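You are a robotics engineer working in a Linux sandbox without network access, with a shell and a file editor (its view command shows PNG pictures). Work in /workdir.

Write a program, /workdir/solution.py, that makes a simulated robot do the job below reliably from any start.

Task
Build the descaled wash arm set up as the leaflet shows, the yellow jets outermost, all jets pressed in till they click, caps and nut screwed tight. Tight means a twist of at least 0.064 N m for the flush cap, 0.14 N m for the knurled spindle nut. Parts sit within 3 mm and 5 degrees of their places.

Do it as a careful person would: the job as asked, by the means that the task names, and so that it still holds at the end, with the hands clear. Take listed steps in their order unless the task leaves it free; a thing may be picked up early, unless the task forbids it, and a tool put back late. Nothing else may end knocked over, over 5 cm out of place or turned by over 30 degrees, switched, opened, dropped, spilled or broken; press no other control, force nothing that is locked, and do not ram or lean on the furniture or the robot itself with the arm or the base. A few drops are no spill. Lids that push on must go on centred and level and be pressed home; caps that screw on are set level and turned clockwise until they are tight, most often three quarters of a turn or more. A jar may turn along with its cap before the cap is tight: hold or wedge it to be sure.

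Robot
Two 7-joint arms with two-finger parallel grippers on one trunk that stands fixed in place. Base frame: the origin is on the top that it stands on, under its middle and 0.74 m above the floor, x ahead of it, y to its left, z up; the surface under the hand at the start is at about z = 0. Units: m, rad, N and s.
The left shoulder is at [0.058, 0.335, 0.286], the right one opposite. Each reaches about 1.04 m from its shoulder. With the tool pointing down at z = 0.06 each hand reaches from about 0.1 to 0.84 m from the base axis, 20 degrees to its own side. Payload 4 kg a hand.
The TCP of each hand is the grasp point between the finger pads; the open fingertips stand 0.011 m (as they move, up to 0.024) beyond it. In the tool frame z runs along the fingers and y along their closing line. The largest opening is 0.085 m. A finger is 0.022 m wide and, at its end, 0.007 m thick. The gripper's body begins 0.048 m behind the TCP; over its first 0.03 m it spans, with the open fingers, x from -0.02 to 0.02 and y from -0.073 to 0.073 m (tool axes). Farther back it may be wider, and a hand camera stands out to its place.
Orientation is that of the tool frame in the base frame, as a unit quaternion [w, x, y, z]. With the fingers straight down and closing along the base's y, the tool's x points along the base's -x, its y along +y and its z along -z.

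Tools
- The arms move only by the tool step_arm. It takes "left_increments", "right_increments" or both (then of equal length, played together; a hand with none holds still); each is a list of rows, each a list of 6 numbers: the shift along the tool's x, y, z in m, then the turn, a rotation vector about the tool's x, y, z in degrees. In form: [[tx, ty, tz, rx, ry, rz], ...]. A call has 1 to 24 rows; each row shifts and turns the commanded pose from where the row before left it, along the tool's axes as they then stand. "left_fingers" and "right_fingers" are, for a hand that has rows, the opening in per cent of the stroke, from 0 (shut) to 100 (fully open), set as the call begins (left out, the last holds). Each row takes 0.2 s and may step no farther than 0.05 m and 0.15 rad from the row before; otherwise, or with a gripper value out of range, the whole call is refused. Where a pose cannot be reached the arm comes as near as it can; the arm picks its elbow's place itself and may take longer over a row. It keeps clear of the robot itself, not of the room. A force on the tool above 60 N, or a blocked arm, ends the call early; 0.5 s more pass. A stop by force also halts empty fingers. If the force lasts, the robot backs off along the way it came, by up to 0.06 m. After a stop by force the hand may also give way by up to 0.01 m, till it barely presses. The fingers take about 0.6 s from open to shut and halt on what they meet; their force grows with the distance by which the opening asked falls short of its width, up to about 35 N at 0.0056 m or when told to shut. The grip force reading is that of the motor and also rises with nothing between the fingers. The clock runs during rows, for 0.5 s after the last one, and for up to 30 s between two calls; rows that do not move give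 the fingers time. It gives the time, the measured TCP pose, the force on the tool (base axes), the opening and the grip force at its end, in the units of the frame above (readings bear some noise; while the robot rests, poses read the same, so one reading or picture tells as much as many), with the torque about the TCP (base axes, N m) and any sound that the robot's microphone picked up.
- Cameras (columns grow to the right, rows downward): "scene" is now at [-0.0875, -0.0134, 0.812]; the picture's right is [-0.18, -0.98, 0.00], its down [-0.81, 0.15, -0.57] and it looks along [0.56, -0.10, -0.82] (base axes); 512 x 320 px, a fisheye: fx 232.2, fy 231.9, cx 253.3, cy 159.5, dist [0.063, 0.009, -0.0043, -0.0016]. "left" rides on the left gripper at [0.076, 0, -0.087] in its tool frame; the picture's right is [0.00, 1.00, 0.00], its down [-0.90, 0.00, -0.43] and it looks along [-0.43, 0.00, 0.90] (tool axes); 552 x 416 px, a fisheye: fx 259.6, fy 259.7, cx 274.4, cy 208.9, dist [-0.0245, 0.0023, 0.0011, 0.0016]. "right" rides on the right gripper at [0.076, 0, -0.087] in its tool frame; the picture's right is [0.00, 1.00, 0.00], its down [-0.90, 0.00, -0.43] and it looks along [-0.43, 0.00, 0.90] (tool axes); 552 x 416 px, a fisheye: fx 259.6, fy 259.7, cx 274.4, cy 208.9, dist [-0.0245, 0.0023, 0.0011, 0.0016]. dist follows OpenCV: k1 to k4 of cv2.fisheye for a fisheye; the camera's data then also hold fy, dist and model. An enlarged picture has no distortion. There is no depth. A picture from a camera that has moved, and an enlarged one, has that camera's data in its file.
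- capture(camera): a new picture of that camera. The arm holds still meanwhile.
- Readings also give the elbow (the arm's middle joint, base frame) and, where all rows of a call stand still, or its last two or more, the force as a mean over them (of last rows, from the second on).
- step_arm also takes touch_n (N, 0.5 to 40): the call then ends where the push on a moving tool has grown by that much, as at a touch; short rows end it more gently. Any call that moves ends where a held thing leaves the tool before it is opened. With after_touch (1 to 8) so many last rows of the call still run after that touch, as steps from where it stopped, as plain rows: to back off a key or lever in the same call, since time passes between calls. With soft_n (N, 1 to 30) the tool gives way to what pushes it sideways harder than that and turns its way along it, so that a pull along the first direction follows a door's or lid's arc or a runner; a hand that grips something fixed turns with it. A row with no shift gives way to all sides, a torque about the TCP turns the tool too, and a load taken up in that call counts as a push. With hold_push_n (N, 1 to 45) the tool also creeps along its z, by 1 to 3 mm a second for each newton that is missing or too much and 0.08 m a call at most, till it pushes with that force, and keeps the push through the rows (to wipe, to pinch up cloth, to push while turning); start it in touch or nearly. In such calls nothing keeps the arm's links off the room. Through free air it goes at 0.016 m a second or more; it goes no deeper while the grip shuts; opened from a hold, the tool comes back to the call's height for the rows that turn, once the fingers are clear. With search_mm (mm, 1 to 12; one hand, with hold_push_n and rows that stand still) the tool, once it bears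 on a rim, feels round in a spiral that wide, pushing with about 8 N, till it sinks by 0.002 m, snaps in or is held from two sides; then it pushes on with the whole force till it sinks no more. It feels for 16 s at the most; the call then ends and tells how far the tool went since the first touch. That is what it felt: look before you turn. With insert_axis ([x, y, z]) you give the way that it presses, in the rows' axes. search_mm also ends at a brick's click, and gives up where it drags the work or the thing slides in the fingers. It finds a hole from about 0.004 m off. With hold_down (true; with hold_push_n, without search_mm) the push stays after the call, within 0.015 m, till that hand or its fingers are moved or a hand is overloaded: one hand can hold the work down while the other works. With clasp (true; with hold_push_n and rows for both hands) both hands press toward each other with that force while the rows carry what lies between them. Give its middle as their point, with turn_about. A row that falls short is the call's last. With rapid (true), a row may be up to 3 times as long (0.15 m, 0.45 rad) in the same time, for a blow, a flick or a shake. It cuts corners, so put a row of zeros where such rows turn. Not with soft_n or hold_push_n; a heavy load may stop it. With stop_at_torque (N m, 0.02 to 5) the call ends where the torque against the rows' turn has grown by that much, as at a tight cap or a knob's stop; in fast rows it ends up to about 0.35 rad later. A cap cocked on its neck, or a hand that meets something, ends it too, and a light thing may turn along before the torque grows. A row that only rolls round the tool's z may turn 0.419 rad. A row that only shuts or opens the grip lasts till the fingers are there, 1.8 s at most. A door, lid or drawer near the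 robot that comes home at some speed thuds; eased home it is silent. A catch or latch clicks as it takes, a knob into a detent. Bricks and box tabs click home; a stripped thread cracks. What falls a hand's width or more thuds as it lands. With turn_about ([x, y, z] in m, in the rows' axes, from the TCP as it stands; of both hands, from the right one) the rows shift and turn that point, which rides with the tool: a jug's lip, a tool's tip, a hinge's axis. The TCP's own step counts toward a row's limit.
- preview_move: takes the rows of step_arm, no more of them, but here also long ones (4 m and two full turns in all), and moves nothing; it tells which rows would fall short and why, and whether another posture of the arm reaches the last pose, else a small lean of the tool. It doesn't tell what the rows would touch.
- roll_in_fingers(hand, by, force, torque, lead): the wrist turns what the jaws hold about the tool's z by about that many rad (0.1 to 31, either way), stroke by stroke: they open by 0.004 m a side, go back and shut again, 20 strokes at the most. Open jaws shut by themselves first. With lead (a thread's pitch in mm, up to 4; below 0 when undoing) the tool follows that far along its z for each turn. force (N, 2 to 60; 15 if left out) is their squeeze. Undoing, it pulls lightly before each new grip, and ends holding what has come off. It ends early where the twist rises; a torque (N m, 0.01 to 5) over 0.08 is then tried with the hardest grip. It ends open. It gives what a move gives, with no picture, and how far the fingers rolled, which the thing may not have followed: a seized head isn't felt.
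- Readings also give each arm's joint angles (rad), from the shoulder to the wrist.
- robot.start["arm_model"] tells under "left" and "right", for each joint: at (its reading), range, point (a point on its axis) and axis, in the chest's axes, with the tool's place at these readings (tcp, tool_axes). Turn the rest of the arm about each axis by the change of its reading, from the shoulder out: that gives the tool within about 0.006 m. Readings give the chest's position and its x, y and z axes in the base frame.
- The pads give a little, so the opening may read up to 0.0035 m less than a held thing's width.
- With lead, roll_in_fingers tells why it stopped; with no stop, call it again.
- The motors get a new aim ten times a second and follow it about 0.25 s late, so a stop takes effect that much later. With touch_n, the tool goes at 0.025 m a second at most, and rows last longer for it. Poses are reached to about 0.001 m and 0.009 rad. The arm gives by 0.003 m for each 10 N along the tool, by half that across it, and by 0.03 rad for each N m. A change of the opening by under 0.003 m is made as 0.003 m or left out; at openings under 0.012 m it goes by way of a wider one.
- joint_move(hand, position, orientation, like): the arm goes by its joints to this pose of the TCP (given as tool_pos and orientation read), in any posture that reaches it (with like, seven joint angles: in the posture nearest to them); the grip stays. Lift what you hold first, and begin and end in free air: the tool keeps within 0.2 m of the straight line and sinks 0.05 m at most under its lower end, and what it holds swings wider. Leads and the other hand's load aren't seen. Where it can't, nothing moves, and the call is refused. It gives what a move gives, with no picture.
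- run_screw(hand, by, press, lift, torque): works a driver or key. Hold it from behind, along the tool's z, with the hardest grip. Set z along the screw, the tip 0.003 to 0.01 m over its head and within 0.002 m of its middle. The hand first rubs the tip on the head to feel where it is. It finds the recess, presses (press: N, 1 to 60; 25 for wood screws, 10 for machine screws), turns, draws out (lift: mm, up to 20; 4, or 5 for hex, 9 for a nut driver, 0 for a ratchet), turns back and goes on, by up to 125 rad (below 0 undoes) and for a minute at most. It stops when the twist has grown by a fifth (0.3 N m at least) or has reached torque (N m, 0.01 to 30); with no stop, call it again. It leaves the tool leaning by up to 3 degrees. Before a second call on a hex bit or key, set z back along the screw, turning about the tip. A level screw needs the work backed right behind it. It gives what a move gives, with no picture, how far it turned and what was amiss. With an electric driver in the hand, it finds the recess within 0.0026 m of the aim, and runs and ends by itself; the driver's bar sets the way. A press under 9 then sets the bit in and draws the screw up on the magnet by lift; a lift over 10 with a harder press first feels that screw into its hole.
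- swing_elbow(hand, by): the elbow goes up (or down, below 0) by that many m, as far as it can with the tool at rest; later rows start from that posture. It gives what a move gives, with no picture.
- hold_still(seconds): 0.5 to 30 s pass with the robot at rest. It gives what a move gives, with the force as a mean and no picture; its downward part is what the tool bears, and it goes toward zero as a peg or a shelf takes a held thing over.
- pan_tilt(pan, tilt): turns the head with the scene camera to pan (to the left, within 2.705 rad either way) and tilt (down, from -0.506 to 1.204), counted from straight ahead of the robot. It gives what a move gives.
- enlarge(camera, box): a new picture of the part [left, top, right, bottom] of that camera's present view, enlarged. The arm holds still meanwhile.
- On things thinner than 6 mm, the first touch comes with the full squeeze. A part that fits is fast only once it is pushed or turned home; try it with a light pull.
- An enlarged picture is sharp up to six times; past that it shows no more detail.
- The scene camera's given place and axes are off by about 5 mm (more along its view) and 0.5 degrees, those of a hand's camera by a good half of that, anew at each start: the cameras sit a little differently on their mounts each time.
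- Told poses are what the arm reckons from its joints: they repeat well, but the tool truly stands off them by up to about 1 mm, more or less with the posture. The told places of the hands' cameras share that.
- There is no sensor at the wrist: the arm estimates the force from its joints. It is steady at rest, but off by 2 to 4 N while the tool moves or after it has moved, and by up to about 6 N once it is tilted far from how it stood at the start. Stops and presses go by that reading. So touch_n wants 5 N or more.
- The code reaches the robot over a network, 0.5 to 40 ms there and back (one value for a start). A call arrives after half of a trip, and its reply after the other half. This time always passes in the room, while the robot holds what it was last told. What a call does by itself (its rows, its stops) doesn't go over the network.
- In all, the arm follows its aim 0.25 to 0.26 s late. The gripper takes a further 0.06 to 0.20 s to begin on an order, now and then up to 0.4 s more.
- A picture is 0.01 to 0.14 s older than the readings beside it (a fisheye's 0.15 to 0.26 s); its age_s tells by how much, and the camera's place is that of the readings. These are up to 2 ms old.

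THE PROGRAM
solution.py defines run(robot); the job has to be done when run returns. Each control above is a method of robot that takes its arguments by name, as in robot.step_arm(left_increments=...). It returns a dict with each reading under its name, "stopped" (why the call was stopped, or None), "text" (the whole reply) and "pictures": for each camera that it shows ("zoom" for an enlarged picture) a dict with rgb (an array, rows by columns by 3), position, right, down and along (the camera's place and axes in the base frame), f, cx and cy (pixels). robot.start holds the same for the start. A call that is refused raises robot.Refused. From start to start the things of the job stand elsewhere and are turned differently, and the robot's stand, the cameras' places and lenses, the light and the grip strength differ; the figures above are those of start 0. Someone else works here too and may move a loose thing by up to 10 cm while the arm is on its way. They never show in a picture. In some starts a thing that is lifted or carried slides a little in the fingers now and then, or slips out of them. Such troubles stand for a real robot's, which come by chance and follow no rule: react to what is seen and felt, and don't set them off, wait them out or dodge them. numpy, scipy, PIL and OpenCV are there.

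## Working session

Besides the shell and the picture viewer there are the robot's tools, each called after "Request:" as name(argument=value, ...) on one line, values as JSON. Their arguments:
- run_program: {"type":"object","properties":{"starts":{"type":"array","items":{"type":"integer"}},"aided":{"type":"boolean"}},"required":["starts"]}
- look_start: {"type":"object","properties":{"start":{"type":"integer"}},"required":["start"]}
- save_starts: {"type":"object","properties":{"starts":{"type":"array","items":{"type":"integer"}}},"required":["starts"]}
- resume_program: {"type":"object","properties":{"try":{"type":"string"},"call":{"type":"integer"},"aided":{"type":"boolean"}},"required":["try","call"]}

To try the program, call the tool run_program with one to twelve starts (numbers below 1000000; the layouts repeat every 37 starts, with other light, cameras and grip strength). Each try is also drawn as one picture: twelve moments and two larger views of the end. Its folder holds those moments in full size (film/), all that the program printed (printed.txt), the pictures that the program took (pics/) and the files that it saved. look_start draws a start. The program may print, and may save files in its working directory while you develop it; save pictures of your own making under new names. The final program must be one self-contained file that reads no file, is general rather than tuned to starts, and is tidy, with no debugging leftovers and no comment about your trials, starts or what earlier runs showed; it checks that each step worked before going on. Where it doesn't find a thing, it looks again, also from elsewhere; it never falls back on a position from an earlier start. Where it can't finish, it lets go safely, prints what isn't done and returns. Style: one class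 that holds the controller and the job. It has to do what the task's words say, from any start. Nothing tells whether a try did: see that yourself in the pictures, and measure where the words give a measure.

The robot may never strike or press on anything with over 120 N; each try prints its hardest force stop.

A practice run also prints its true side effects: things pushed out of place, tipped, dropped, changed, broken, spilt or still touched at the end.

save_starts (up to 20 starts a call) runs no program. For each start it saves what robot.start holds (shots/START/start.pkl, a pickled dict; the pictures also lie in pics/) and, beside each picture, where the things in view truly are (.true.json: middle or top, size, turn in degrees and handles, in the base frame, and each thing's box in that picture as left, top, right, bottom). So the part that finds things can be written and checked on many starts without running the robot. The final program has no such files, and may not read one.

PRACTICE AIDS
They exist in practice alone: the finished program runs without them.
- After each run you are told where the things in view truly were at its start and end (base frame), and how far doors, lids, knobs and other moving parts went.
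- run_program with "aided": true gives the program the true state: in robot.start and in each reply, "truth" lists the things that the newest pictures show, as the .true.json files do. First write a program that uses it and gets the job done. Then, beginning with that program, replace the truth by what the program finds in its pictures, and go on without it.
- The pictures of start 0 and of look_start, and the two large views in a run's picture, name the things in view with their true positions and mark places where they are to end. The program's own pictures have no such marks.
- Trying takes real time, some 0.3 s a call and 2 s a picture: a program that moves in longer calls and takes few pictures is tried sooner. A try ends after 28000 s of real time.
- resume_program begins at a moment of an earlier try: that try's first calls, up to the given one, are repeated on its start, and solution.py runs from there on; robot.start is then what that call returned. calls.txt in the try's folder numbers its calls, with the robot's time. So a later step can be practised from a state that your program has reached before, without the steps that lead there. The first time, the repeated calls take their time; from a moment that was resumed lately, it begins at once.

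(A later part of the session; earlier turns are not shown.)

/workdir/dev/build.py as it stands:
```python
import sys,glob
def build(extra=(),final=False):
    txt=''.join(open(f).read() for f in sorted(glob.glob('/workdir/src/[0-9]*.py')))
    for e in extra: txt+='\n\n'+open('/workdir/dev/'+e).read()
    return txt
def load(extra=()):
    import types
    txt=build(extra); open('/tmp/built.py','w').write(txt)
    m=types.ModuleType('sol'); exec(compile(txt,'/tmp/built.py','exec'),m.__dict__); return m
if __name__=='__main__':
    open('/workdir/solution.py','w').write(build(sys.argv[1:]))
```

```bash
cd /workdir; (timeout 560 ./pp dev/mc2.py 5000 5400 mc/r0.txt > /tmp/r0.log 2>&1 &) ; timeout 560 ./pp dev/mc2.py 6000 6400 mc/r1.txt > /tmp/r1.log 2>&1; cat /tmp/r0.log /tmp/r1.log | tail; wc -l mc/r?.txt; cat mc/r?.txt | grep -E 'FAIL|NOROUTE|WOUND' | cut -c1-420
```

```text
  270 mc/r0.txt
  304 mc/r1.txt
  574 total
ok 0 2s 5005 037_start56/state_0439 red jet lie free (-143.1 -377.2 9.6|0.94 0.35 0.00 y20.51) top180 NOROUTE NOROUTE red jet:(55, 0, True) left [ 0.45  0.64 -0.21  0.87  0.12  1.64  2.53] [-0.9  0.   2.4  1.3  0.   1.6  2.5]
FAIL 2 8s 5011 031_start13/state_0712 yellow jet lie free (-148.5 23.3 9.6|-0.92 -0.38 0.00 y22.62) top215 nut:(0, 1, False) ->(-160.0 100.0 0.0|0.00 0.00 1.00 y-30.03) nut:(0, 1, False) ->(260.0 -120.0 0.0|0.00 0.00 1.00 y74.97) no yellow jet is found that a hand can take no yellow jet is found that a hand can take no yellow jet is found that a hand can take
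ok 1 4s 5017 031_start11/state_0683 yellow jet lie free (-132.6 165.1 9.6|-1.00 -0.07 0.00 y3.82) top344 NOROUTE yellow jet:(105, 1, False) ->(-167.7 238.1 9.5|-1.00 -0.05 0.00 y3.06) yellow jet:(55, 0, True) left [ 0.51  0.06 -0.05  1.38  0.    1.71  2.58] [-1.5  0.   1.6  1.3  0.   1.6  2.5]
ok 1 3s 5024 031_start11/state_0522 red jet lie TOUCH (-34.4 -260.9 9.6|-0.89 -0.46 0.00 y27.24) top231 NOROUTE red jet:(120, 0, False) ->(147.3 -429.0 9.5|-0.49 -0.87 0.00 y60.85) red jet:(45, 0, True) left [ 0.51  0.06 -0.05  1.38  0.    1.71  2.58] [-1.5  0.   1.6  1.3  0.   1.6  2.5]
ok 1 3s 5052 037_start59/state_0525 red jet lie free (39.8 248.0 18.0|-0.60 -0.80 0.00 y52.86) top199 NOROUTE red jet:(90, 0, False) ->(153.4 166.5 9.5|-0.86 -0.51 0.00 y30.38) red jet:(55, 1, True) left [-1.17  0.35 -1.49  1.45  0.35  1.66  2.85] [-2.4  0.3  0.8  1.3  0.   1.6  2.5]
FAIL 0 1s 5062 037_start48/state_0578 red jet lie free (19.1 117.8 19.6|-0.98 0.21 0.00 y-12.40) top0 no red jet is found that a hand can take
FAIL 0 1s 5070 037_start50/state_0859 yellow jet lie TOUCH (-161.8 -412.0 9.6|-0.90 -0.44 0.00 y25.86) top0 no yellow jet is found that a hand can take
ok 0 1s 5074 031_start11/state_0751 yellow jet up free (-119.8 292.8 0.1|0.00 0.00 1.00 y-31.37) top155 NOROUTE yellow jet:(0, 0, True) left [ 0.51  0.06 -0.05  1.38  0.    1.71  2.58] [-1.5  0.   1.6  1.3  0.   1.6  2.5]
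ok 1 4s 5081 037_start56/state_0759 yellow jet lie free (-134.3 131.3 9.5|-0.21 -0.98 0.00 y77.97) top199 NOROUTE NOROUTE yellow jet:(120, 0, False) ->(151.1 153.5 9.5|-0.86 0.51 0.00 y-30.34) yellow jet:(45, 1, True) left [ 0.45  0.64 -0.21  0.87  0.12  1.64  2.53] [-0.9  0.   2.4  1.3  0.   1.6  2.5]
FAIL 0 0s 5088 037_start51/state_0918 cap up TOUCH (-205.2 -258.9 0.1|0.00 0.00 1.00 y17.78) top0 no cap is found that a hand can take
FAIL 0 1s 5093 031_start7/state_1207 washer up free (-174.2 118.3 0.1|0.00 0.00 1.00 y28.61) top0 no washer is found that a hand can take
ok 0 1s 5106 031_start11/state_0925 spacer lie free (262.1 -305.0 16.0|0.55 -0.84 0.00 y-56.96) top263 NOROUTE spacer:(55, 0, True) left [ 0.51  0.06 -0.05  1.38  0.    1.71  2.58] [-1.5  0.   1.6  1.3  0.   1.6  2.5]
ok 0 1s 5109 031_start11/state_1095 washer up free (155.9 -332.0 8.6|0.00 0.00 1.00 y-38.09) top211 NOROUTE washer:(0, 1, True) left [ 0.51  0.06 -0.05  1.38  0.    1.71  2.58] [-1.5  0.   1.6  1.3  0.   1.6  2.5]
ok 0 1s 5130 031_start11/state_0579 red jet lie free (89.4 -215.1 9.6|0.48 0.88 0.00 y61.17) top215 NOROUTE red jet:(55, 0, True) left [ 0.51  0.06 -0.05  1.38  0.    1.71  2.58] [-1.5  0.   1.6  1.3  0.   1.6  2.5]
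FAIL 1 4s 5142 037_start43/state_0598 red jet lie TOUCH (-220.4 175.6 9.5|-0.08 1.00 0.00 y-85.28) top206 nut:(45, 0, False) ->(160.0 440.0 0.0|0.00 0.00 1.00 y-75.00) no red jet is found that a hand can take no red jet is found that a hand can take no red jet is found that a hand can take
FAIL 0 1s 5146 037_start56/state_0990 spacer up TOUCH (-155.5 -163.0 0.1|0.00 0.00 1.00 y30.69) top0 no spacer is found that a hand can take
FAIL 0 0s 5162 037_start48/state_0463 red jet lie TOUCH (-190.4 138.7 9.5|-0.97 0.26 0.00 y-14.98) top0 no red jet is found that a hand can take
ok 1 3s 5165 037_start56/state_0702 yellow jet lie free (208.2 -20.5 9.6|1.00 -0.10 0.00 y-5.51) top249 NOROUTE NOROUTE yellow jet:(90, 1, False) ->(126.7 152.9 9.5|0.86 0.50 0.00 y30.18) yellow jet:(64, 0, True) left [ 0.45  0.64 -0.21  0.87  0.12  1.64  2.53] [-0.9  0.   2.4  1.3  0.   1.6  2.5]
ok 1 5s 5173 037_start56/state_0361 bush down TOUCH (78.1 366.8 27.1|0.00 -0.00 -1.00 y83.49) top345 NOROUTE NOROUTE bush:(150, 0, False) ->(226.2 459.5 14.9|1.00 0.01 0.00 y0.56) bush:(64, 0, True) left [ 0.45  0.64 -0.21  0.87  0.12  1.64  2.53] [-0.9  0.   2.4  1.3  0.   1.6  2.5]
FAIL 0 0s 5175 048_start121/state_0883 yellow jet lie TOUCH (-211.1 -324.8 9.6|0.17 0.99 0.00 y80.21) top0 no yellow jet is found that a hand can take
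FAIL 1 6s 5177 037_start51/state_0521 red jet lie TOUCH (279.3 230.4 9.6|0.98 -0.21 0.00 y-12.16) top137 spacer:(15, 0, False) ->(-140.0 240.0 0.0|0.00 0.00 1.00 y-59.95) no red jet is found that a hand can take no red jet is found that a hand can take no red jet is found that a hand can take
FAIL 0 1s 5180 033_start17/state_0709 yellow jet lie TOUCH (-134.5 366.6 9.5|-0.67 0.74 0.00 y-48.14) top0 no yellow jet is found that a hand can take
ok 2 6s 5192 037_start59/state_1341 nut lie free (-138.5 73.1 16.0|-0.68 -0.73 0.00 y47.15) top217 NOROUTE nut:(120, 0, False) ->(180.7 152.4 15.9|-0.59 0.81 0.00 y-53.62) nut:(55, 0, True) ->(200.0 460.0 0.0|0.00 0.00 1.00 y-75.05) nut:(0, 1, True) left [-1.17  0.35 -1.49  1.45  0.35  1.66  2.85] [-2.4  0.3  0.8  1.3  0.   1.6  2.5]
FAIL 0 0s 5207 037_start60/state_1165 washer up TOUCH (-155.8 300.6 0.1|0.00 0.00 1.00 y-20.75) top0 no washer is found that a hand can take
ok 1 7s 5215 031_start7/state_0800 yellow jet lie free (94.2 87.0 14.5|0.94 0.35 0.00 y20.53) top249 yellow jet:('pinch', 75, 0, 0, 1.5) ->(130.5 172.9 9.5|0.83 0.56 0.00 y34.16) NOROUTE yellow jet:(64, 0, True) left [ 0.98  0.64  0.46  1.87 -0.41  0.72  1.02] [-1.2   0.    2.    1.3   0.    1.6   1.02]
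ok 0 2s 5218 037_start56/state_0229 washer up free (-176.5 -415.6 0.1|0.00 0.00 1.00 y-36.26) top263 NOROUTE NOROUTE washer:(25, 0, True) left [ 0.45  0.64 -0.21  0.87  0.12  1.64  2.53] [-0.9  0.   2.4  1.3  0.   1.6  2.5]
FAIL 0 0s 6008 031_start22/state_1024 cap down TOUCH (18.2 31.9 28.1|-0.00 0.00 -1.00 y80.01) top0 no cap is found that a hand can take
FAIL 1 3s 6012 033_start20/state_0556 red jet lie free (8.2 -123.7 19.6|-0.92 0.40 0.00 y-23.57) top137 cap:(15, 0, False) ->(140.0 -160.0 0.0|0.00 0.00 1.00 y0.04) no red jet is found that a hand can take no red jet is found that a hand can take no red jet is found that a hand can take
ok 1 7s 6034 037_start48/state_0921 spacer lie free (-131.0 -147.6 16.0|0.20 -0.98 0.00 y-78.71) top263 NOROUTE spacer:('pinch', 150, 45, 0, 1.5) ->(-167.7 239.7 15.9|-1.00 -0.01 0.00 y0.84) spacer:(55, 0, True) left [-0.05  0.22 -0.53  1.54  0.11  1.42  2.66] [-1.5  0.   1.6  1.3  0.   1.6  2.5]
FAIL 0 1s 6038 033_start18/state_0623 red jet lie TOUCH (-247.4 -52.6 9.6|0.12 0.99 0.00 y82.90) top0 no red jet is found that a hand can take
ok 0 2s 6047 037_start56/state_0559 red jet lie free (326.3 383.2 9.6|-0.44 -0.90 0.00 y64.13) top135 NOROUTE NOROUTE red jet:(55, 0, True) left [ 0.45  0.64 -0.21  0.87  0.12  1.64  2.53] [-0.9  0.   2.4  1.3  0.   1.6  2.5]
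ok 1 3s 6060 037_start48/state_0814 cap up TOUCH (-18.8 426.4 0.1|0.00 0.00 1.00 y61.58) top179 NOROUTE cap:(0, 1, False) ->(140.0 180.0 0.0|0.00 0.00 1.00 y29.96) cap:(0, 0, True) left [-0.05  0.22 -0.53  1.54  0.11  1.42  2.66] [-1.5  0.   1.6  1.3  0.   1.6  2.5]
FAIL 0 0s 6064 048_start121/state_0672 red jet lie TOUCH (-155.7 90.2 9.5|-0.83 0.57 0.00 y-34.41) top0 no red jet is found that a hand can take
FAIL 0 1s 6089 037_start39/state_0837 yellow jet lie TOUCH (-150.3 -367.2 9.6|-0.15 0.99 0.00 y-81.36) top0 no yellow jet is found that a hand can take
FAIL 0 1s 6117 033_start17/state_0653 red jet lie TOUCH (-186.9 13.5 9.6|-0.89 0.46 0.00 y-27.58) top0 no red jet is found that a hand can take
ok 0 1s 6123 037_start48/state_0871 cap up TOUCH (60.8 -230.4 0.1|0.00 0.00 1.00 y27.05) top179 NOROUTE cap:(0, 1, True) left [-0.05  0.22 -0.53  1.54  0.11  1.42  2.66] [-1.5  0.   1.6  1.3  0.   1.6  2.5]
ok 1 5s 6145 037_start48/state_0385 bush lie free (-77.7 -191.9 15.0|-0.84 -0.54 0.00 y32.77) top278 NOROUTE bush:('pinch', 135, 30, 0, 1.5) ->(241.6 -456.2 14.9|-0.03 1.00 0.00 y-88.10) bush:(55, 0, True) left [-0.05  0.22 -0.53  1.54  0.11  1.42  2.66] [-1.5  0.   1.6  1.3  0.   1.6  2.5]
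FAIL 0 1s 6158 033_start20/state_1169 bush lie free (-111.6 -74.3 15.0|-0.81 -0.59 0.00 y36.29) top0 no bush is found that a hand can take
ok 1 5s 6192 037_start48/state_0385 bush lie TOUCH (181.7 -11.7 20.0|-0.14 0.99 0.00 y-81.84) top278 NOROUTE bush:('pinch', 90, 15, 0, 1.5) ->(128.5 -188.3 14.9|0.86 0.52 0.00 y31.08) bush:(55, 0, True) left [-0.05  0.22 -0.53  1.54  0.11  1.42  2.66] [-1.5  0.   1.6  1.3  0.   1.6  2.5]
ok 0 2s 6201 037_start48/state_0686 yellow jet lie free (-183.2 345.9 9.6|-0.45 -0.90 0.00 y63.53) top229 NOROUTE yellow jet:(64, 0, True) left [-0.05  0.22 -0.53  1.54  0.11  1.42  2.66] [-1.5  0.   1.6  1.3  0.   1.6  2.5]
FAIL 0 0s 6205 037_start56/state_0901 cap lie free (-145.5 -195.8 14.2|0.99 0.13 0.00 y7.24) top0 no cap is found that a hand can take
ok 1 5s 6226 037_start56/state_0759 yellow jet lie TOUCH (183.9 -234.1 9.6|0.77 0.64 0.00 y40.02) top533 NOROUTE NOROUTE yellow jet:('pinch', 240, 15, 7, 1.5) ->(186.8 -439.5 9.5|1.00 -0.08 0.00 y-4.58) yellow jet:(55, 0, True) left [ 0.45  0.64 -0.21  0.87  0.12  1.64  2.53] [-0.9  0.   2.4  1.3  0.   1.6  2.5]
ok 2 6s 6230 037_start56/state_0841 cap lie free (-158.1 147.0 14.1|-0.79 -0.62 0.00 y37.96) top395 NOROUTE NOROUTE cap:(120, 0, False) ->(-150.8 261.9 14.1|-0.99 -0.11 0.00 y6.29) cap:(45, 0, True) ->(140.0 160.0 0.0|0.00 0.00 1.00 y75.03) cap:(0, 1, True) left [ 0.45  0.64 -0.21  0.87  0.12  1.64  2.53] [-0.9  0.   2.4  1.3  0.   1.6  2.5]
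ok 1 5s 6234 037_start56/state_0614 red jet lie TOUCH (80.0 -228.1 9.6|1.00 -0.02 0.00 y-1.16) top274 NOROUTE NOROUTE red jet:('pinch', 270, 15, 3.5, 1.5) ->(69.4 -452.6 9.5|0.83 -0.56 0.00 y-33.92) red jet:(45, 0, True) left [ 0.45  0.64 -0.21  0.87  0.12  1.64  2.53] [-0.9  0.   2.4  1.3  0.   1.6  2.5]
ok 1 3s 6235 031_start11/state_0751 yellow jet lie free (195.5 -52.4 14.6|-0.64 -0.77 0.00 y50.20) top180 NOROUTE thin arm:(0, 0) ->(260.0 -420.0 0.0|0.00 0.00 1.00 y-60.00) yellow jet:(55, 0, True) left [ 0.51  0.06 -0.05  1.38  0.    1.71  2.58] [-1.5  0.   1.6  1.3  0.   1.6  2.5]
ok 2 5s 6238 031_start11/state_0579 red jet lie free (293.1 72.3 9.6|-0.66 0.75 0.00 y-48.38) top250 NOROUTE cap:(0, 1, False) ->(260.0 120.0 0.0|0.00 0.00 1.00 y-30.10) red jet:('pinch', 45, 30, 0, 1.5) ->(150.3 172.6 9.5|-0.87 0.50 0.00 y-29.90) red jet:(55, 0, True) left [ 0.51  0.06 -0.05  1.38  0.    1.71  2.58] [-1.5  0.   1.6  1.3  0.   1.6  2.5]
ok 0 1s 6240 031_start11/state_1095 washer up TOUCH (19.4 -387.1 0.1|0.00 0.00 1.00 y-19.60) top211 NOROUTE washer:(0, 1, True) left [ 0.51  0.06 -0.05  1.38  0.    1.71  2.58] [-1.5  0.   1.6  1.3  0.   1.6  2.5]
FAIL 2 6s 6272 037_start43/state_0708 red jet lie TOUCH (-128.8 242.1 9.6|-0.75 -0.66 0.00 y41.06) top206 nut:(45, 0, False) ->(160.0 440.0 0.0|0.00 0.00 1.00 y-75.00) bush:(45, 0, False) ->(80.0 460.0 0.0|0.00 0.00 1.00 y-45.00) no red jet is found that a hand can take no red jet is found that a hand can take no red jet is found that a hand can take
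ok 0 2s 6280 037_start59/state_1300 washer up free (-70.9 11.4 0.1|0.00 0.00 1.00 y47.90) top226 NOROUTE washer:(0, 1, True) left [-1.17  0.35 -1.49  1.45  0.35  1.66  2.85] [-2.4  0.3  0.8  1.3  0.   1.6  2.5]
FAIL 2 6s 6283 031_start6/state_0819 yellow jet lie TOUCH (-150.3 227.6 9.6|0.12 -0.99 0.00 y-83.21) top99 nut:(45, 0, False) ->(160.0 440.0 0.0|0.00 0.00 1.00 y-74.99) bush:(45, 0, False) ->(80.0 460.0 0.0|0.00 0.00 1.00 y-44.99) no yellow jet is found that a hand can take no yellow jet is found that a hand can take no yellow jet is found that a hand can take
```

```bash
cd /workdir; python3 dev/build.py; python3 -m py_compile solution.py; awk 'length>120{print FILENAME": "FNR}' solution.py; diff dev/final_049.py solution.py; cp solution.py dev/final_054.py; rm -rf dev/src_054; cp -r src dev/src_054; grep -n -E 'pickle|open\(|truth|TODO' solution.py
```

```text
409a410,413
>     def windings(self, hand, postures):
>         """By how many whole turns the shoulder is wound up. To undo one, the arm has to swing round its back."""
>         return np.round(postures[:, :3:2] @ self.arms[hand].signs[:3:2] / (2 * np.pi))
> 
493,494c497,498
<     def travel_gaps(self, hand, postures, solids):
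<         """Spheres of the whole arm and its load with the clearance of each. A load has to stay over the table."""
---
>     def travel_gaps(self, hand, postures, solids, edge=TABLE_EDGE):
>         """Spheres of the whole arm and its load with the clearance of each. A load has to stay inside the edge."""
501c505
<             gaps[:, -1] = np.minimum(gaps[:, -1], carry(np.linalg.inv(self.plate), centres[:, -1])[:, 0] - TABLE_EDGE)
---
>             gaps[:, -1] = np.minimum(gaps[:, -1], carry(np.linalg.inv(self.plate), centres[:, -1])[:, 0] - edge)
544c548
<     def route(self, hand, goal, detour=False):
---
>     def route(self, hand, goal, detour=False, edge=TABLE_EDGE):
548c552
<         (end_centres, end_gaps), end_poses = self.travel_gaps(hand, ends, solids), self.chain(hand, ends)[0]
---
>         (end_centres, end_gaps), end_poses = self.travel_gaps(hand, ends, solids, edge), self.chain(hand, ends)[0]
551c555
<             centres, gaps = self.travel_gaps(hand, postures, solids)
---
>             centres, gaps = self.travel_gaps(hand, postures, solids, edge)
603c607
<         """Takes the arm to a posture through free air."""
---
>         """Takes the arm to a posture through free air. A load stays over the table unless there is no such way."""
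606c610
<             path = self.route(hand, goal, attempt > 1)
---
>             path = self.route(hand, goal, attempt > 1) or self.route(hand, goal, attempt > 1, -math.inf)
1461a1466
>                     costs += 4 * np.not_equal.outer(self.windings(hand, starts), self.windings(hand, ends))
1839,1840c1844,1846
<             for way in self.put_ways([hand], part.kind, raised(np.array(poses), drop), [grip], self.solids(), 60)[:1]:
<                 return self.set_aside(way)
---
>             ways = self.put_ways([hand], part.kind, raised(np.array(poses), drop), [grip], self.solids(), 60)
>             if ways:
>                 return self.set_aside(self.handiest(ways, f'lay the {part.kind} aside'))
```

Request:
run_program(starts=[135,136,137,138,140,141])

```text
start 135: the program ran to its end; ended at 2392 s after 1251 calls; force stops 0; side effects: none; picture: runs/055_start135/film.png
truly, at the start (base frame, m): wide wash arm middle [0.358, 0.03, 0.029], turned -90.0 degrees; thin rinse arm middle [0.428, 0.03, 0.026], turned -90.0 degrees; thrust washer middle [0.596, 0.353, 0.004], turned -21.0 degrees; thrust washer middle [0.245, 0.147, 0.014], turned 155.0 degrees; hub bush middle [0.157, 0.217, 0.014], turned -61.0 degrees; hub bush middle [0.509, 0.336, 0.014], turned -158.0 degrees; hub spacer middle [0.212, 0.446, 0.012], turned -154.0 degrees; drive jet middle [0.483, -0.073, 0.01], turned 16.0 degrees; wash jet middle [0.404, -0.371, 0.012], turned -70.0 degrees; wash jet middle [0.302, -0.191, 0.01], turned 165.0 degrees; wash jet middle [0.521, -0.224, 0.01], turned 61.0 degrees; wash jet middle [0.477, -0.391, 0.01], turned -96.0 degrees; drive jet middle [0.262, -0.247, 0.018], turned -116.0 degrees; flush cap middle [0.17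, -0.37, 0.009], turned -45.0 degrees; flush cap middle [0.599, -0.233, 0.009], turned 153.0 degrees; knurled spindle nut middle [0.098, 0.221, 0.011], turned 33.0 degrees
truly, at the end (base frame, m): wide wash arm middle [0.26, 0.03, 0.053], turned -90.0 degrees; thin rinse arm middle [0.26, 0.03, 0.107], turned -90.0 degrees; thrust washer middle [0.26, 0.03, 0.132], turned -108.0 degrees; thrust washer middle [0.26, 0.03, 0.034], turned 109.0 degrees; hub bush middle [0.26, 0.03, 0.058], turned -139.0 degrees; hub bush middle [0.26, 0.03, 0.115], turned 157.0 degrees; hub spacer middle [0.26, 0.03, 0.083], turned -80.0 degrees; drive jet middle [0.261, 0.162, 0.072], turned -31.0 degrees; wash jet middle [0.26, -0.022, 0.072], turned -87.0 degrees; wash jet middle [0.26, -0.062, 0.072], turned 19.0 degrees; wash jet middle [0.26, 0.122, 0.072], turned 6.0 degrees; wash jet middle [0.26, 0.082, 0.072], turned 15.0 degrees; drive jet middle [0.259, -0.102, 0.072], turned -30.0 degrees; flush cap middle [0.261, 0.208, 0.067], turned -132.0 degrees; flush cap middle [0.259, -0.148, 0.067], turned -128.0 degrees; knurled spindle nut middle [0.26, 0.03, 0.148], turned -80.0 degrees
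The wash arm set is built.

start 136: the program ran to its end; ended at 2414 s after 1271 calls; force stops 0; side effects: none; picture: runs/055_start136/film.png
truly, at the start (base frame, m): wide wash arm middle [0.358, -0.02, 0.029], turned -90.0 degrees; thin rinse arm middle [0.428, -0.02, 0.026], turned -90.0 degrees; thrust washer middle [0.066, 0.127, 0.004], turned -161.0 degrees; thrust washer middle [0.434, 0.289, 0.012], turned 154.0 degrees; hub bush middle [0.246, 0.023, 0.024], turned 134.0 degrees; hub bush middle [0.251, 0.358, 0.022], turned 68.0 degrees; hub spacer middle [0.157, 0.133, 0.012], turned 135.0 degrees; drive jet middle [0.185, -0.175, 0.01], turned 84.0 degrees; wash jet middle [0.228, -0.352, 0.017], turned -101.0 degrees; wash jet middle [0.197, -0.032, 0.01], turned -60.0 degrees; wash jet middle [0.276, -0.115, 0.02], turned -133.0 degrees; wash jet middle [0.512, -0.296, 0.01], turned -79.0 degrees; drive jet middle [0.475, -0.198, 0.01], turned -48.0 degrees; flush cap middle [0.476, -0.356, 0.017], turned -64.0 degrees; flush cap middle [0.152, -0.253, 0.009], turned -36.0 degrees; knurled spindle nut middle [0.582, 0.228, 0.011], turned 179.0 degrees
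truly, at the end (base frame, m): wide wash arm middle [0.26, -0.021, 0.053], turned -90.0 degrees; thin rinse arm middle [0.259, -0.02, 0.107], turned -90.0 degrees; thrust washer middle [0.26, -0.02, 0.034], turned 158.0 degrees; thrust washer middle [0.26, -0.02, 0.132], turned 93.0 degrees; hub bush middle [0.26, -0.02, 0.058], turned 134.0 degrees; hub bush middle [0.26, -0.02, 0.115], turned 84.0 degrees; hub spacer middle [0.26, -0.02, 0.083], turned 105.0 degrees; drive jet middle [0.26, -0.153, 0.072], turned -30.0 degrees; wash jet middle [0.26, 0.031, 0.072], turned 12.0 degrees; wash jet middle [0.26, 0.071, 0.072], turned 55.0 degrees; wash jet middle [0.26, -0.073, 0.072], turned -85.0 degrees; wash jet middle [0.26, -0.113, 0.072], turned -29.0 degrees; drive jet middle [0.26, 0.111, 0.072], turned 165.0 degrees; flush cap middle [0.26, -0.199, 0.067], turned -3.0 degrees; flush cap middle [0.26, 0.157, 0.067], turned -94.0 degrees; knurled spindle nut middle [0.26, -0.02, 0.148], turned -151.0 degrees
fitting the washer: the washer is not where it was
The wash arm set is built.

start 137: the program ran to its end; ended at 2473 s after 1292 calls; force stops 0; side effects: none; picture: runs/055_start137/film.png
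truly, at the start (base frame, m): wide wash arm middle [0.347, -0.103, 0.029], turned -91.0 degrees; thin rinse arm middle [0.417, -0.103, 0.026], turned -91.0 degrees; thrust washer middle [0.144, 0.223, 0.004], turned -12.0 degrees; thrust washer middle [0.086, 0.082, 0.004], turned -93.0 degrees; hub bush middle [0.362, 0.324, 0.014], turned 119.0 degrees; hub bush middle [0.271, -0.023, 0.024], turned -123.0 degrees; hub spacer middle [0.16, -0.123, 0.012], turned 96.0 degrees; drive jet middle [0.479, -0.317, 0.01], turned -166.0 degrees; wash jet middle [0.274, -0.37, 0.01], turned -67.0 degrees; wash jet middle [0.364, -0.538, 0.009], turned -179.0 degrees; wash jet middle [0.196, -0.528, 0.01], turned 27.0 degrees; wash jet middle [0.176, -0.438, 0.01], turned -33.0 degrees; drive jet middle [0.271, -0.179, 0.02], turned 54.0 degrees; flush cap middle [0.102, -0.24, 0.009], turned 4.0 degrees; flush cap middle [0.391, -0.428, 0.017], turned -42.0 degrees; knurled spindle nut middle [0.332, 0.21, 0.019], turned 179.0 degrees
truly, at the end (base frame, m): wide wash arm middle [0.26, -0.12, 0.053], turned -90.0 degrees; thin rinse arm middle [0.259, -0.121, 0.107], turned -90.0 degrees; thrust washer middle [0.26, -0.12, 0.132], turned -119.0 degrees; thrust washer middle [0.26, -0.12, 0.034], turned -90.0 degrees; hub bush middle [0.26, -0.12, 0.115], turned 14.0 degrees; hub bush middle [0.26, -0.12, 0.058], turned -120.0 degrees; hub spacer middle [0.26, -0.12, 0.083], turned 111.0 degrees; drive jet middle [0.26, -0.252, 0.072], turned -13.0 degrees; wash jet middle [0.26, -0.172, 0.072], turned -21.0 degrees; wash jet middle [0.26, -0.028, 0.072], turned -154.0 degrees; wash jet middle [0.26, -0.212, 0.072], turned -30.0 degrees; wash jet middle [0.26,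 -0.068, 0.072], turned 0.0 degrees; drive jet middle [0.261, 0.012, 0.072], turned 7.0 degrees; flush cap middle [0.26, -0.298, 0.067], turned 21.0 degrees; flush cap middle [0.261, 0.058, 0.067], turned 4.0 degrees; knurled spindle nut middle [0.26, -0.12, 0.148], turned 119.0 degrees
fitting the washer: the washer is not where it was
The wash arm set is built.

start 138: the program ran to its end; ended at 2254 s after 1200 calls; force stops 0; side effects: none; picture: runs/055_start138/film.png
truly, at the start (base frame, m): wide wash arm middle [0.431, 0.089, 0.029], turned -80.0 degrees; thin rinse arm middle [0.175, 0.272, 0.012], turned 93.0 degrees; thrust washer middle [0.608, 0.348, 0.004], turned -1.0 degrees; thrust washer middle [0.485, 0.268, 0.004], turned -180.0 degrees; hub bush middle [0.18, 0.501, 0.014], turned -124.0 degrees; hub bush middle [0.543, 0.333, 0.014], turned 7.0 degrees; hub spacer middle [0.408, 0.511, 0.012], turned -148.0 degrees; drive jet middle [0.302, -0.359, 0.01], turned -87.0 degrees; wash jet middle [0.459, -0.258, 0.017], turned 170.0 degrees; wash jet middle [0.207, 0.101, 0.009], turned 7.0 degrees; wash jet middle [0.171, -0.21, 0.01], turned -38.0 degrees; wash jet middle [0.399, -0.165, 0.011], turned 115.0 degrees; drive jet middle [0.372, -0.326, 0.01], turned -137.0 degrees; flush cap middle [0.51, -0.168, 0.014], turned -27.0 degrees; flush cap middle [0.257, -0.184, 0.013], turned -128.0 degrees; knurled spindle nut middle [0.324, 0.246, 0.011], turned -168.0 degrees
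truly, at the end (base frame, m): wide wash arm middle [0.26, 0.08, 0.053], turned -90.0 degrees; thin rinse arm middle [0.26, 0.08, 0.107], turned 90.0 degrees; thrust washer middle [0.26, 0.08, 0.132], turned -72.0 degrees; thrust washer middle [0.26, 0.08, 0.034], turned 121.0 degrees; hub bush middle [0.26, 0.08, 0.115], turned 115.0 degrees; hub bush middle [0.26, 0.08, 0.058], turned -53.0 degrees; hub spacer middle [0.26, 0.079, 0.083], turned -180.0 degrees; drive jet middle [0.261, 0.212, 0.072], turned 146.0 degrees; wash jet middle [0.26, -0.012, 0.072], turned -35.0 degrees; wash jet middle [0.261, 0.172, 0.072], turned -176.0 degrees; wash jet middle [0.26, 0.132, 0.072], turned 0.0 degrees; wash jet middle [0.26, 0.028, 0.072], turned -109.0 degrees; drive jet middle [0.26, -0.052, 0.072], turned 90.0 degrees; flush cap middle [0.261, 0.258, 0.067], turned -177.0 degrees; flush cap middle [0.259, -0.098, 0.067], turned -36.0 degrees; knurled spindle nut middle [0.26, 0.08, 0.148], turned 178.0 degrees
fitting the cap: the cap is not where it was
The wash arm set is built.

start 140: the program ran to its end; ended at 2666 s after 1401 calls; force stops 0; side effects: none; picture: runs/055_start140/film.png
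truly, at the start (base frame, m): wide wash arm middle [0.358, -0.017, 0.029], turned -85.0 degrees; thin rinse arm middle [0.428, -0.01, 0.026], turned -85.0 degrees; thrust washer middle [0.172, 0.254, 0.004], turned 2.0 degrees; thrust washer middle [0.46, 0.241, 0.012], turned 14.0 degrees; hub bush middle [0.158, 0.033, 0.014], turned 103.0 degrees; hub bush middle [0.282, 0.44, 0.014], turned 157.0 degrees; hub spacer middle [0.111, 0.064, 0.012], turned 168.0 degrees; drive jet middle [0.194, -0.298, 0.01], turned 123.0 degrees; wash jet middle [0.235, -0.041, 0.02], turned -90.0 degrees; wash jet middle [0.191, -0.053, 0.01], turned -12.0 degrees; wash jet middle [0.165, -0.392, 0.01], turned 9.0 degrees; wash jet middle [0.356, -0.237, 0.01], turned 133.0 degrees; drive jet middle [0.201, -0.199, 0.01], turned -128.0 degrees; flush cap middle [0.584, -0.301, 0.009], turned -29.0 degrees; flush cap middle [0.104, -0.217, 0.009], turned -13.0 degrees; knurled spindle nut middle [0.508, 0.355, 0.016], turned 162.0 degrees
truly, at the end (base frame, m): wide wash arm middle [0.26, -0.02, 0.053], turned -90.0 degrees; thin rinse arm middle [0.259, -0.02, 0.107], turned -90.0 degrees; thrust washer middle [0.26, -0.02, 0.034], turned 89.0 degrees; thrust washer middle [0.26, -0.02, 0.132], turned 171.0 degrees; hub bush middle [0.26, -0.02, 0.058], turned -165.0 degrees; hub bush middle [0.26, -0.02, 0.115], turned -14.0 degrees; hub spacer middle [0.26, -0.02, 0.083], turned 153.0 degrees; drive jet middle [0.26, -0.152, 0.072], turned -161.0 degrees; wash jet middle [0.26, -0.072, 0.072], turned -45.0 degrees; wash jet middle [0.26, 0.072, 0.072], turned 26.0 degrees; wash jet middle [0.26, -0.112, 0.072], turned -30.0 degrees; wash jet middle [0.26, 0.032, 0.072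], turned 99.0 degrees; drive jet middle [0.261, 0.112, 0.072], turned 5.0 degrees; flush cap middle [0.259, -0.198, 0.067], turned -178.0 degrees; flush cap middle [0.261, 0.158, 0.067], turned 112.0 degrees; knurled spindle nut middle [0.26, -0.02, 0.148], turned 91.0 degrees
fitting the bush: the bush slipped out of the fingers
fitting the washer: the washer slipped out of the fingers
The wash arm set is built.

start 141: the program ran to its end; ended at 2518 s after 1342 calls; force stops 0; side effects: none; picture: runs/055_start141/film.png
truly, at the start (base frame, m): wide wash arm middle [0.388, -0.115, 0.029], turned -91.0 degrees; thin rinse arm middle [0.458, -0.117, 0.026], turned -91.0 degrees; thrust washer middle [0.42, 0.152, 0.012], turned 70.0 degrees; thrust washer middle [0.095, -0.041, 0.004], turned -68.0 degrees; hub bush middle [0.194, -0.074, 0.014], turned -136.0 degrees; hub bush middle [0.327, 0.131, 0.022], turned -151.0 degrees; hub spacer middle [0.149, 0.237, 0.012], turned -96.0 degrees; drive jet middle [0.18, -0.303, 0.01], turned -90.0 degrees; wash jet middle [0.34, -0.224, 0.009], turned 130.0 degrees; wash jet middle [0.401, -0.51, 0.01], turned -143.0 degrees; wash jet middle [0.324, -0.398, 0.018], turned -54.0 degrees; wash jet middle [0.255, -0.304, 0.02], turned -169.0 degrees; drive jet middle [0.256, -0.03, 0.02], turned -35.0 degrees; flush cap middle [0.519, -0.498, 0.009], turned 123.0 degrees; flush cap middle [0.485, -0.347, 0.009], turned -119.0 degrees; knurled spindle nut middle [0.377, 0.322, 0.011], turned 77.0 degrees
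truly, at the end (base frame, m): wide wash arm middle [0.26, -0.121, 0.053], turned -90.0 degrees; thin rinse arm middle [0.26, -0.12, 0.107], turned -90.0 degrees; thrust washer middle [0.26, -0.12, 0.132], turned 41.0 degrees; thrust washer middle [0.26, -0.12, 0.034], turned -38.0 degrees; hub bush middle [0.26, -0.12, 0.058], turned -164.0 degrees; hub bush middle [0.26, -0.12, 0.115], turned 180.0 degrees; hub spacer middle [0.26, -0.119, 0.083], turned 8.0 degrees; drive jet middle [0.261, 0.011, 0.072], turned -9.0 degrees; wash jet middle [0.26, -0.173, 0.072], turned 93.0 degrees; wash jet middle [0.26, -0.029, 0.072], turned 26.0 degrees; wash jet middle [0.26, -0.213, 0.072], turned -38.0 degrees; wash jet middle [0.26, -0.069, 0.072], turned 132.0 degrees; drive jet middle [0.26, -0.253, 0.072], turned 38.0 degrees; flush cap middle [0.261, 0.057, 0.067], turned -145.0 degrees; flush cap middle [0.26, -0.299, 0.067], turned -101.0 degrees; knurled spindle nut middle [0.26, -0.12, 0.148], turned -24.0 degrees
fitting the wide arm: the fingers met something beside the yellow jet
fitting the red jet: the red jet is not where it was
The wash arm set is built.
```

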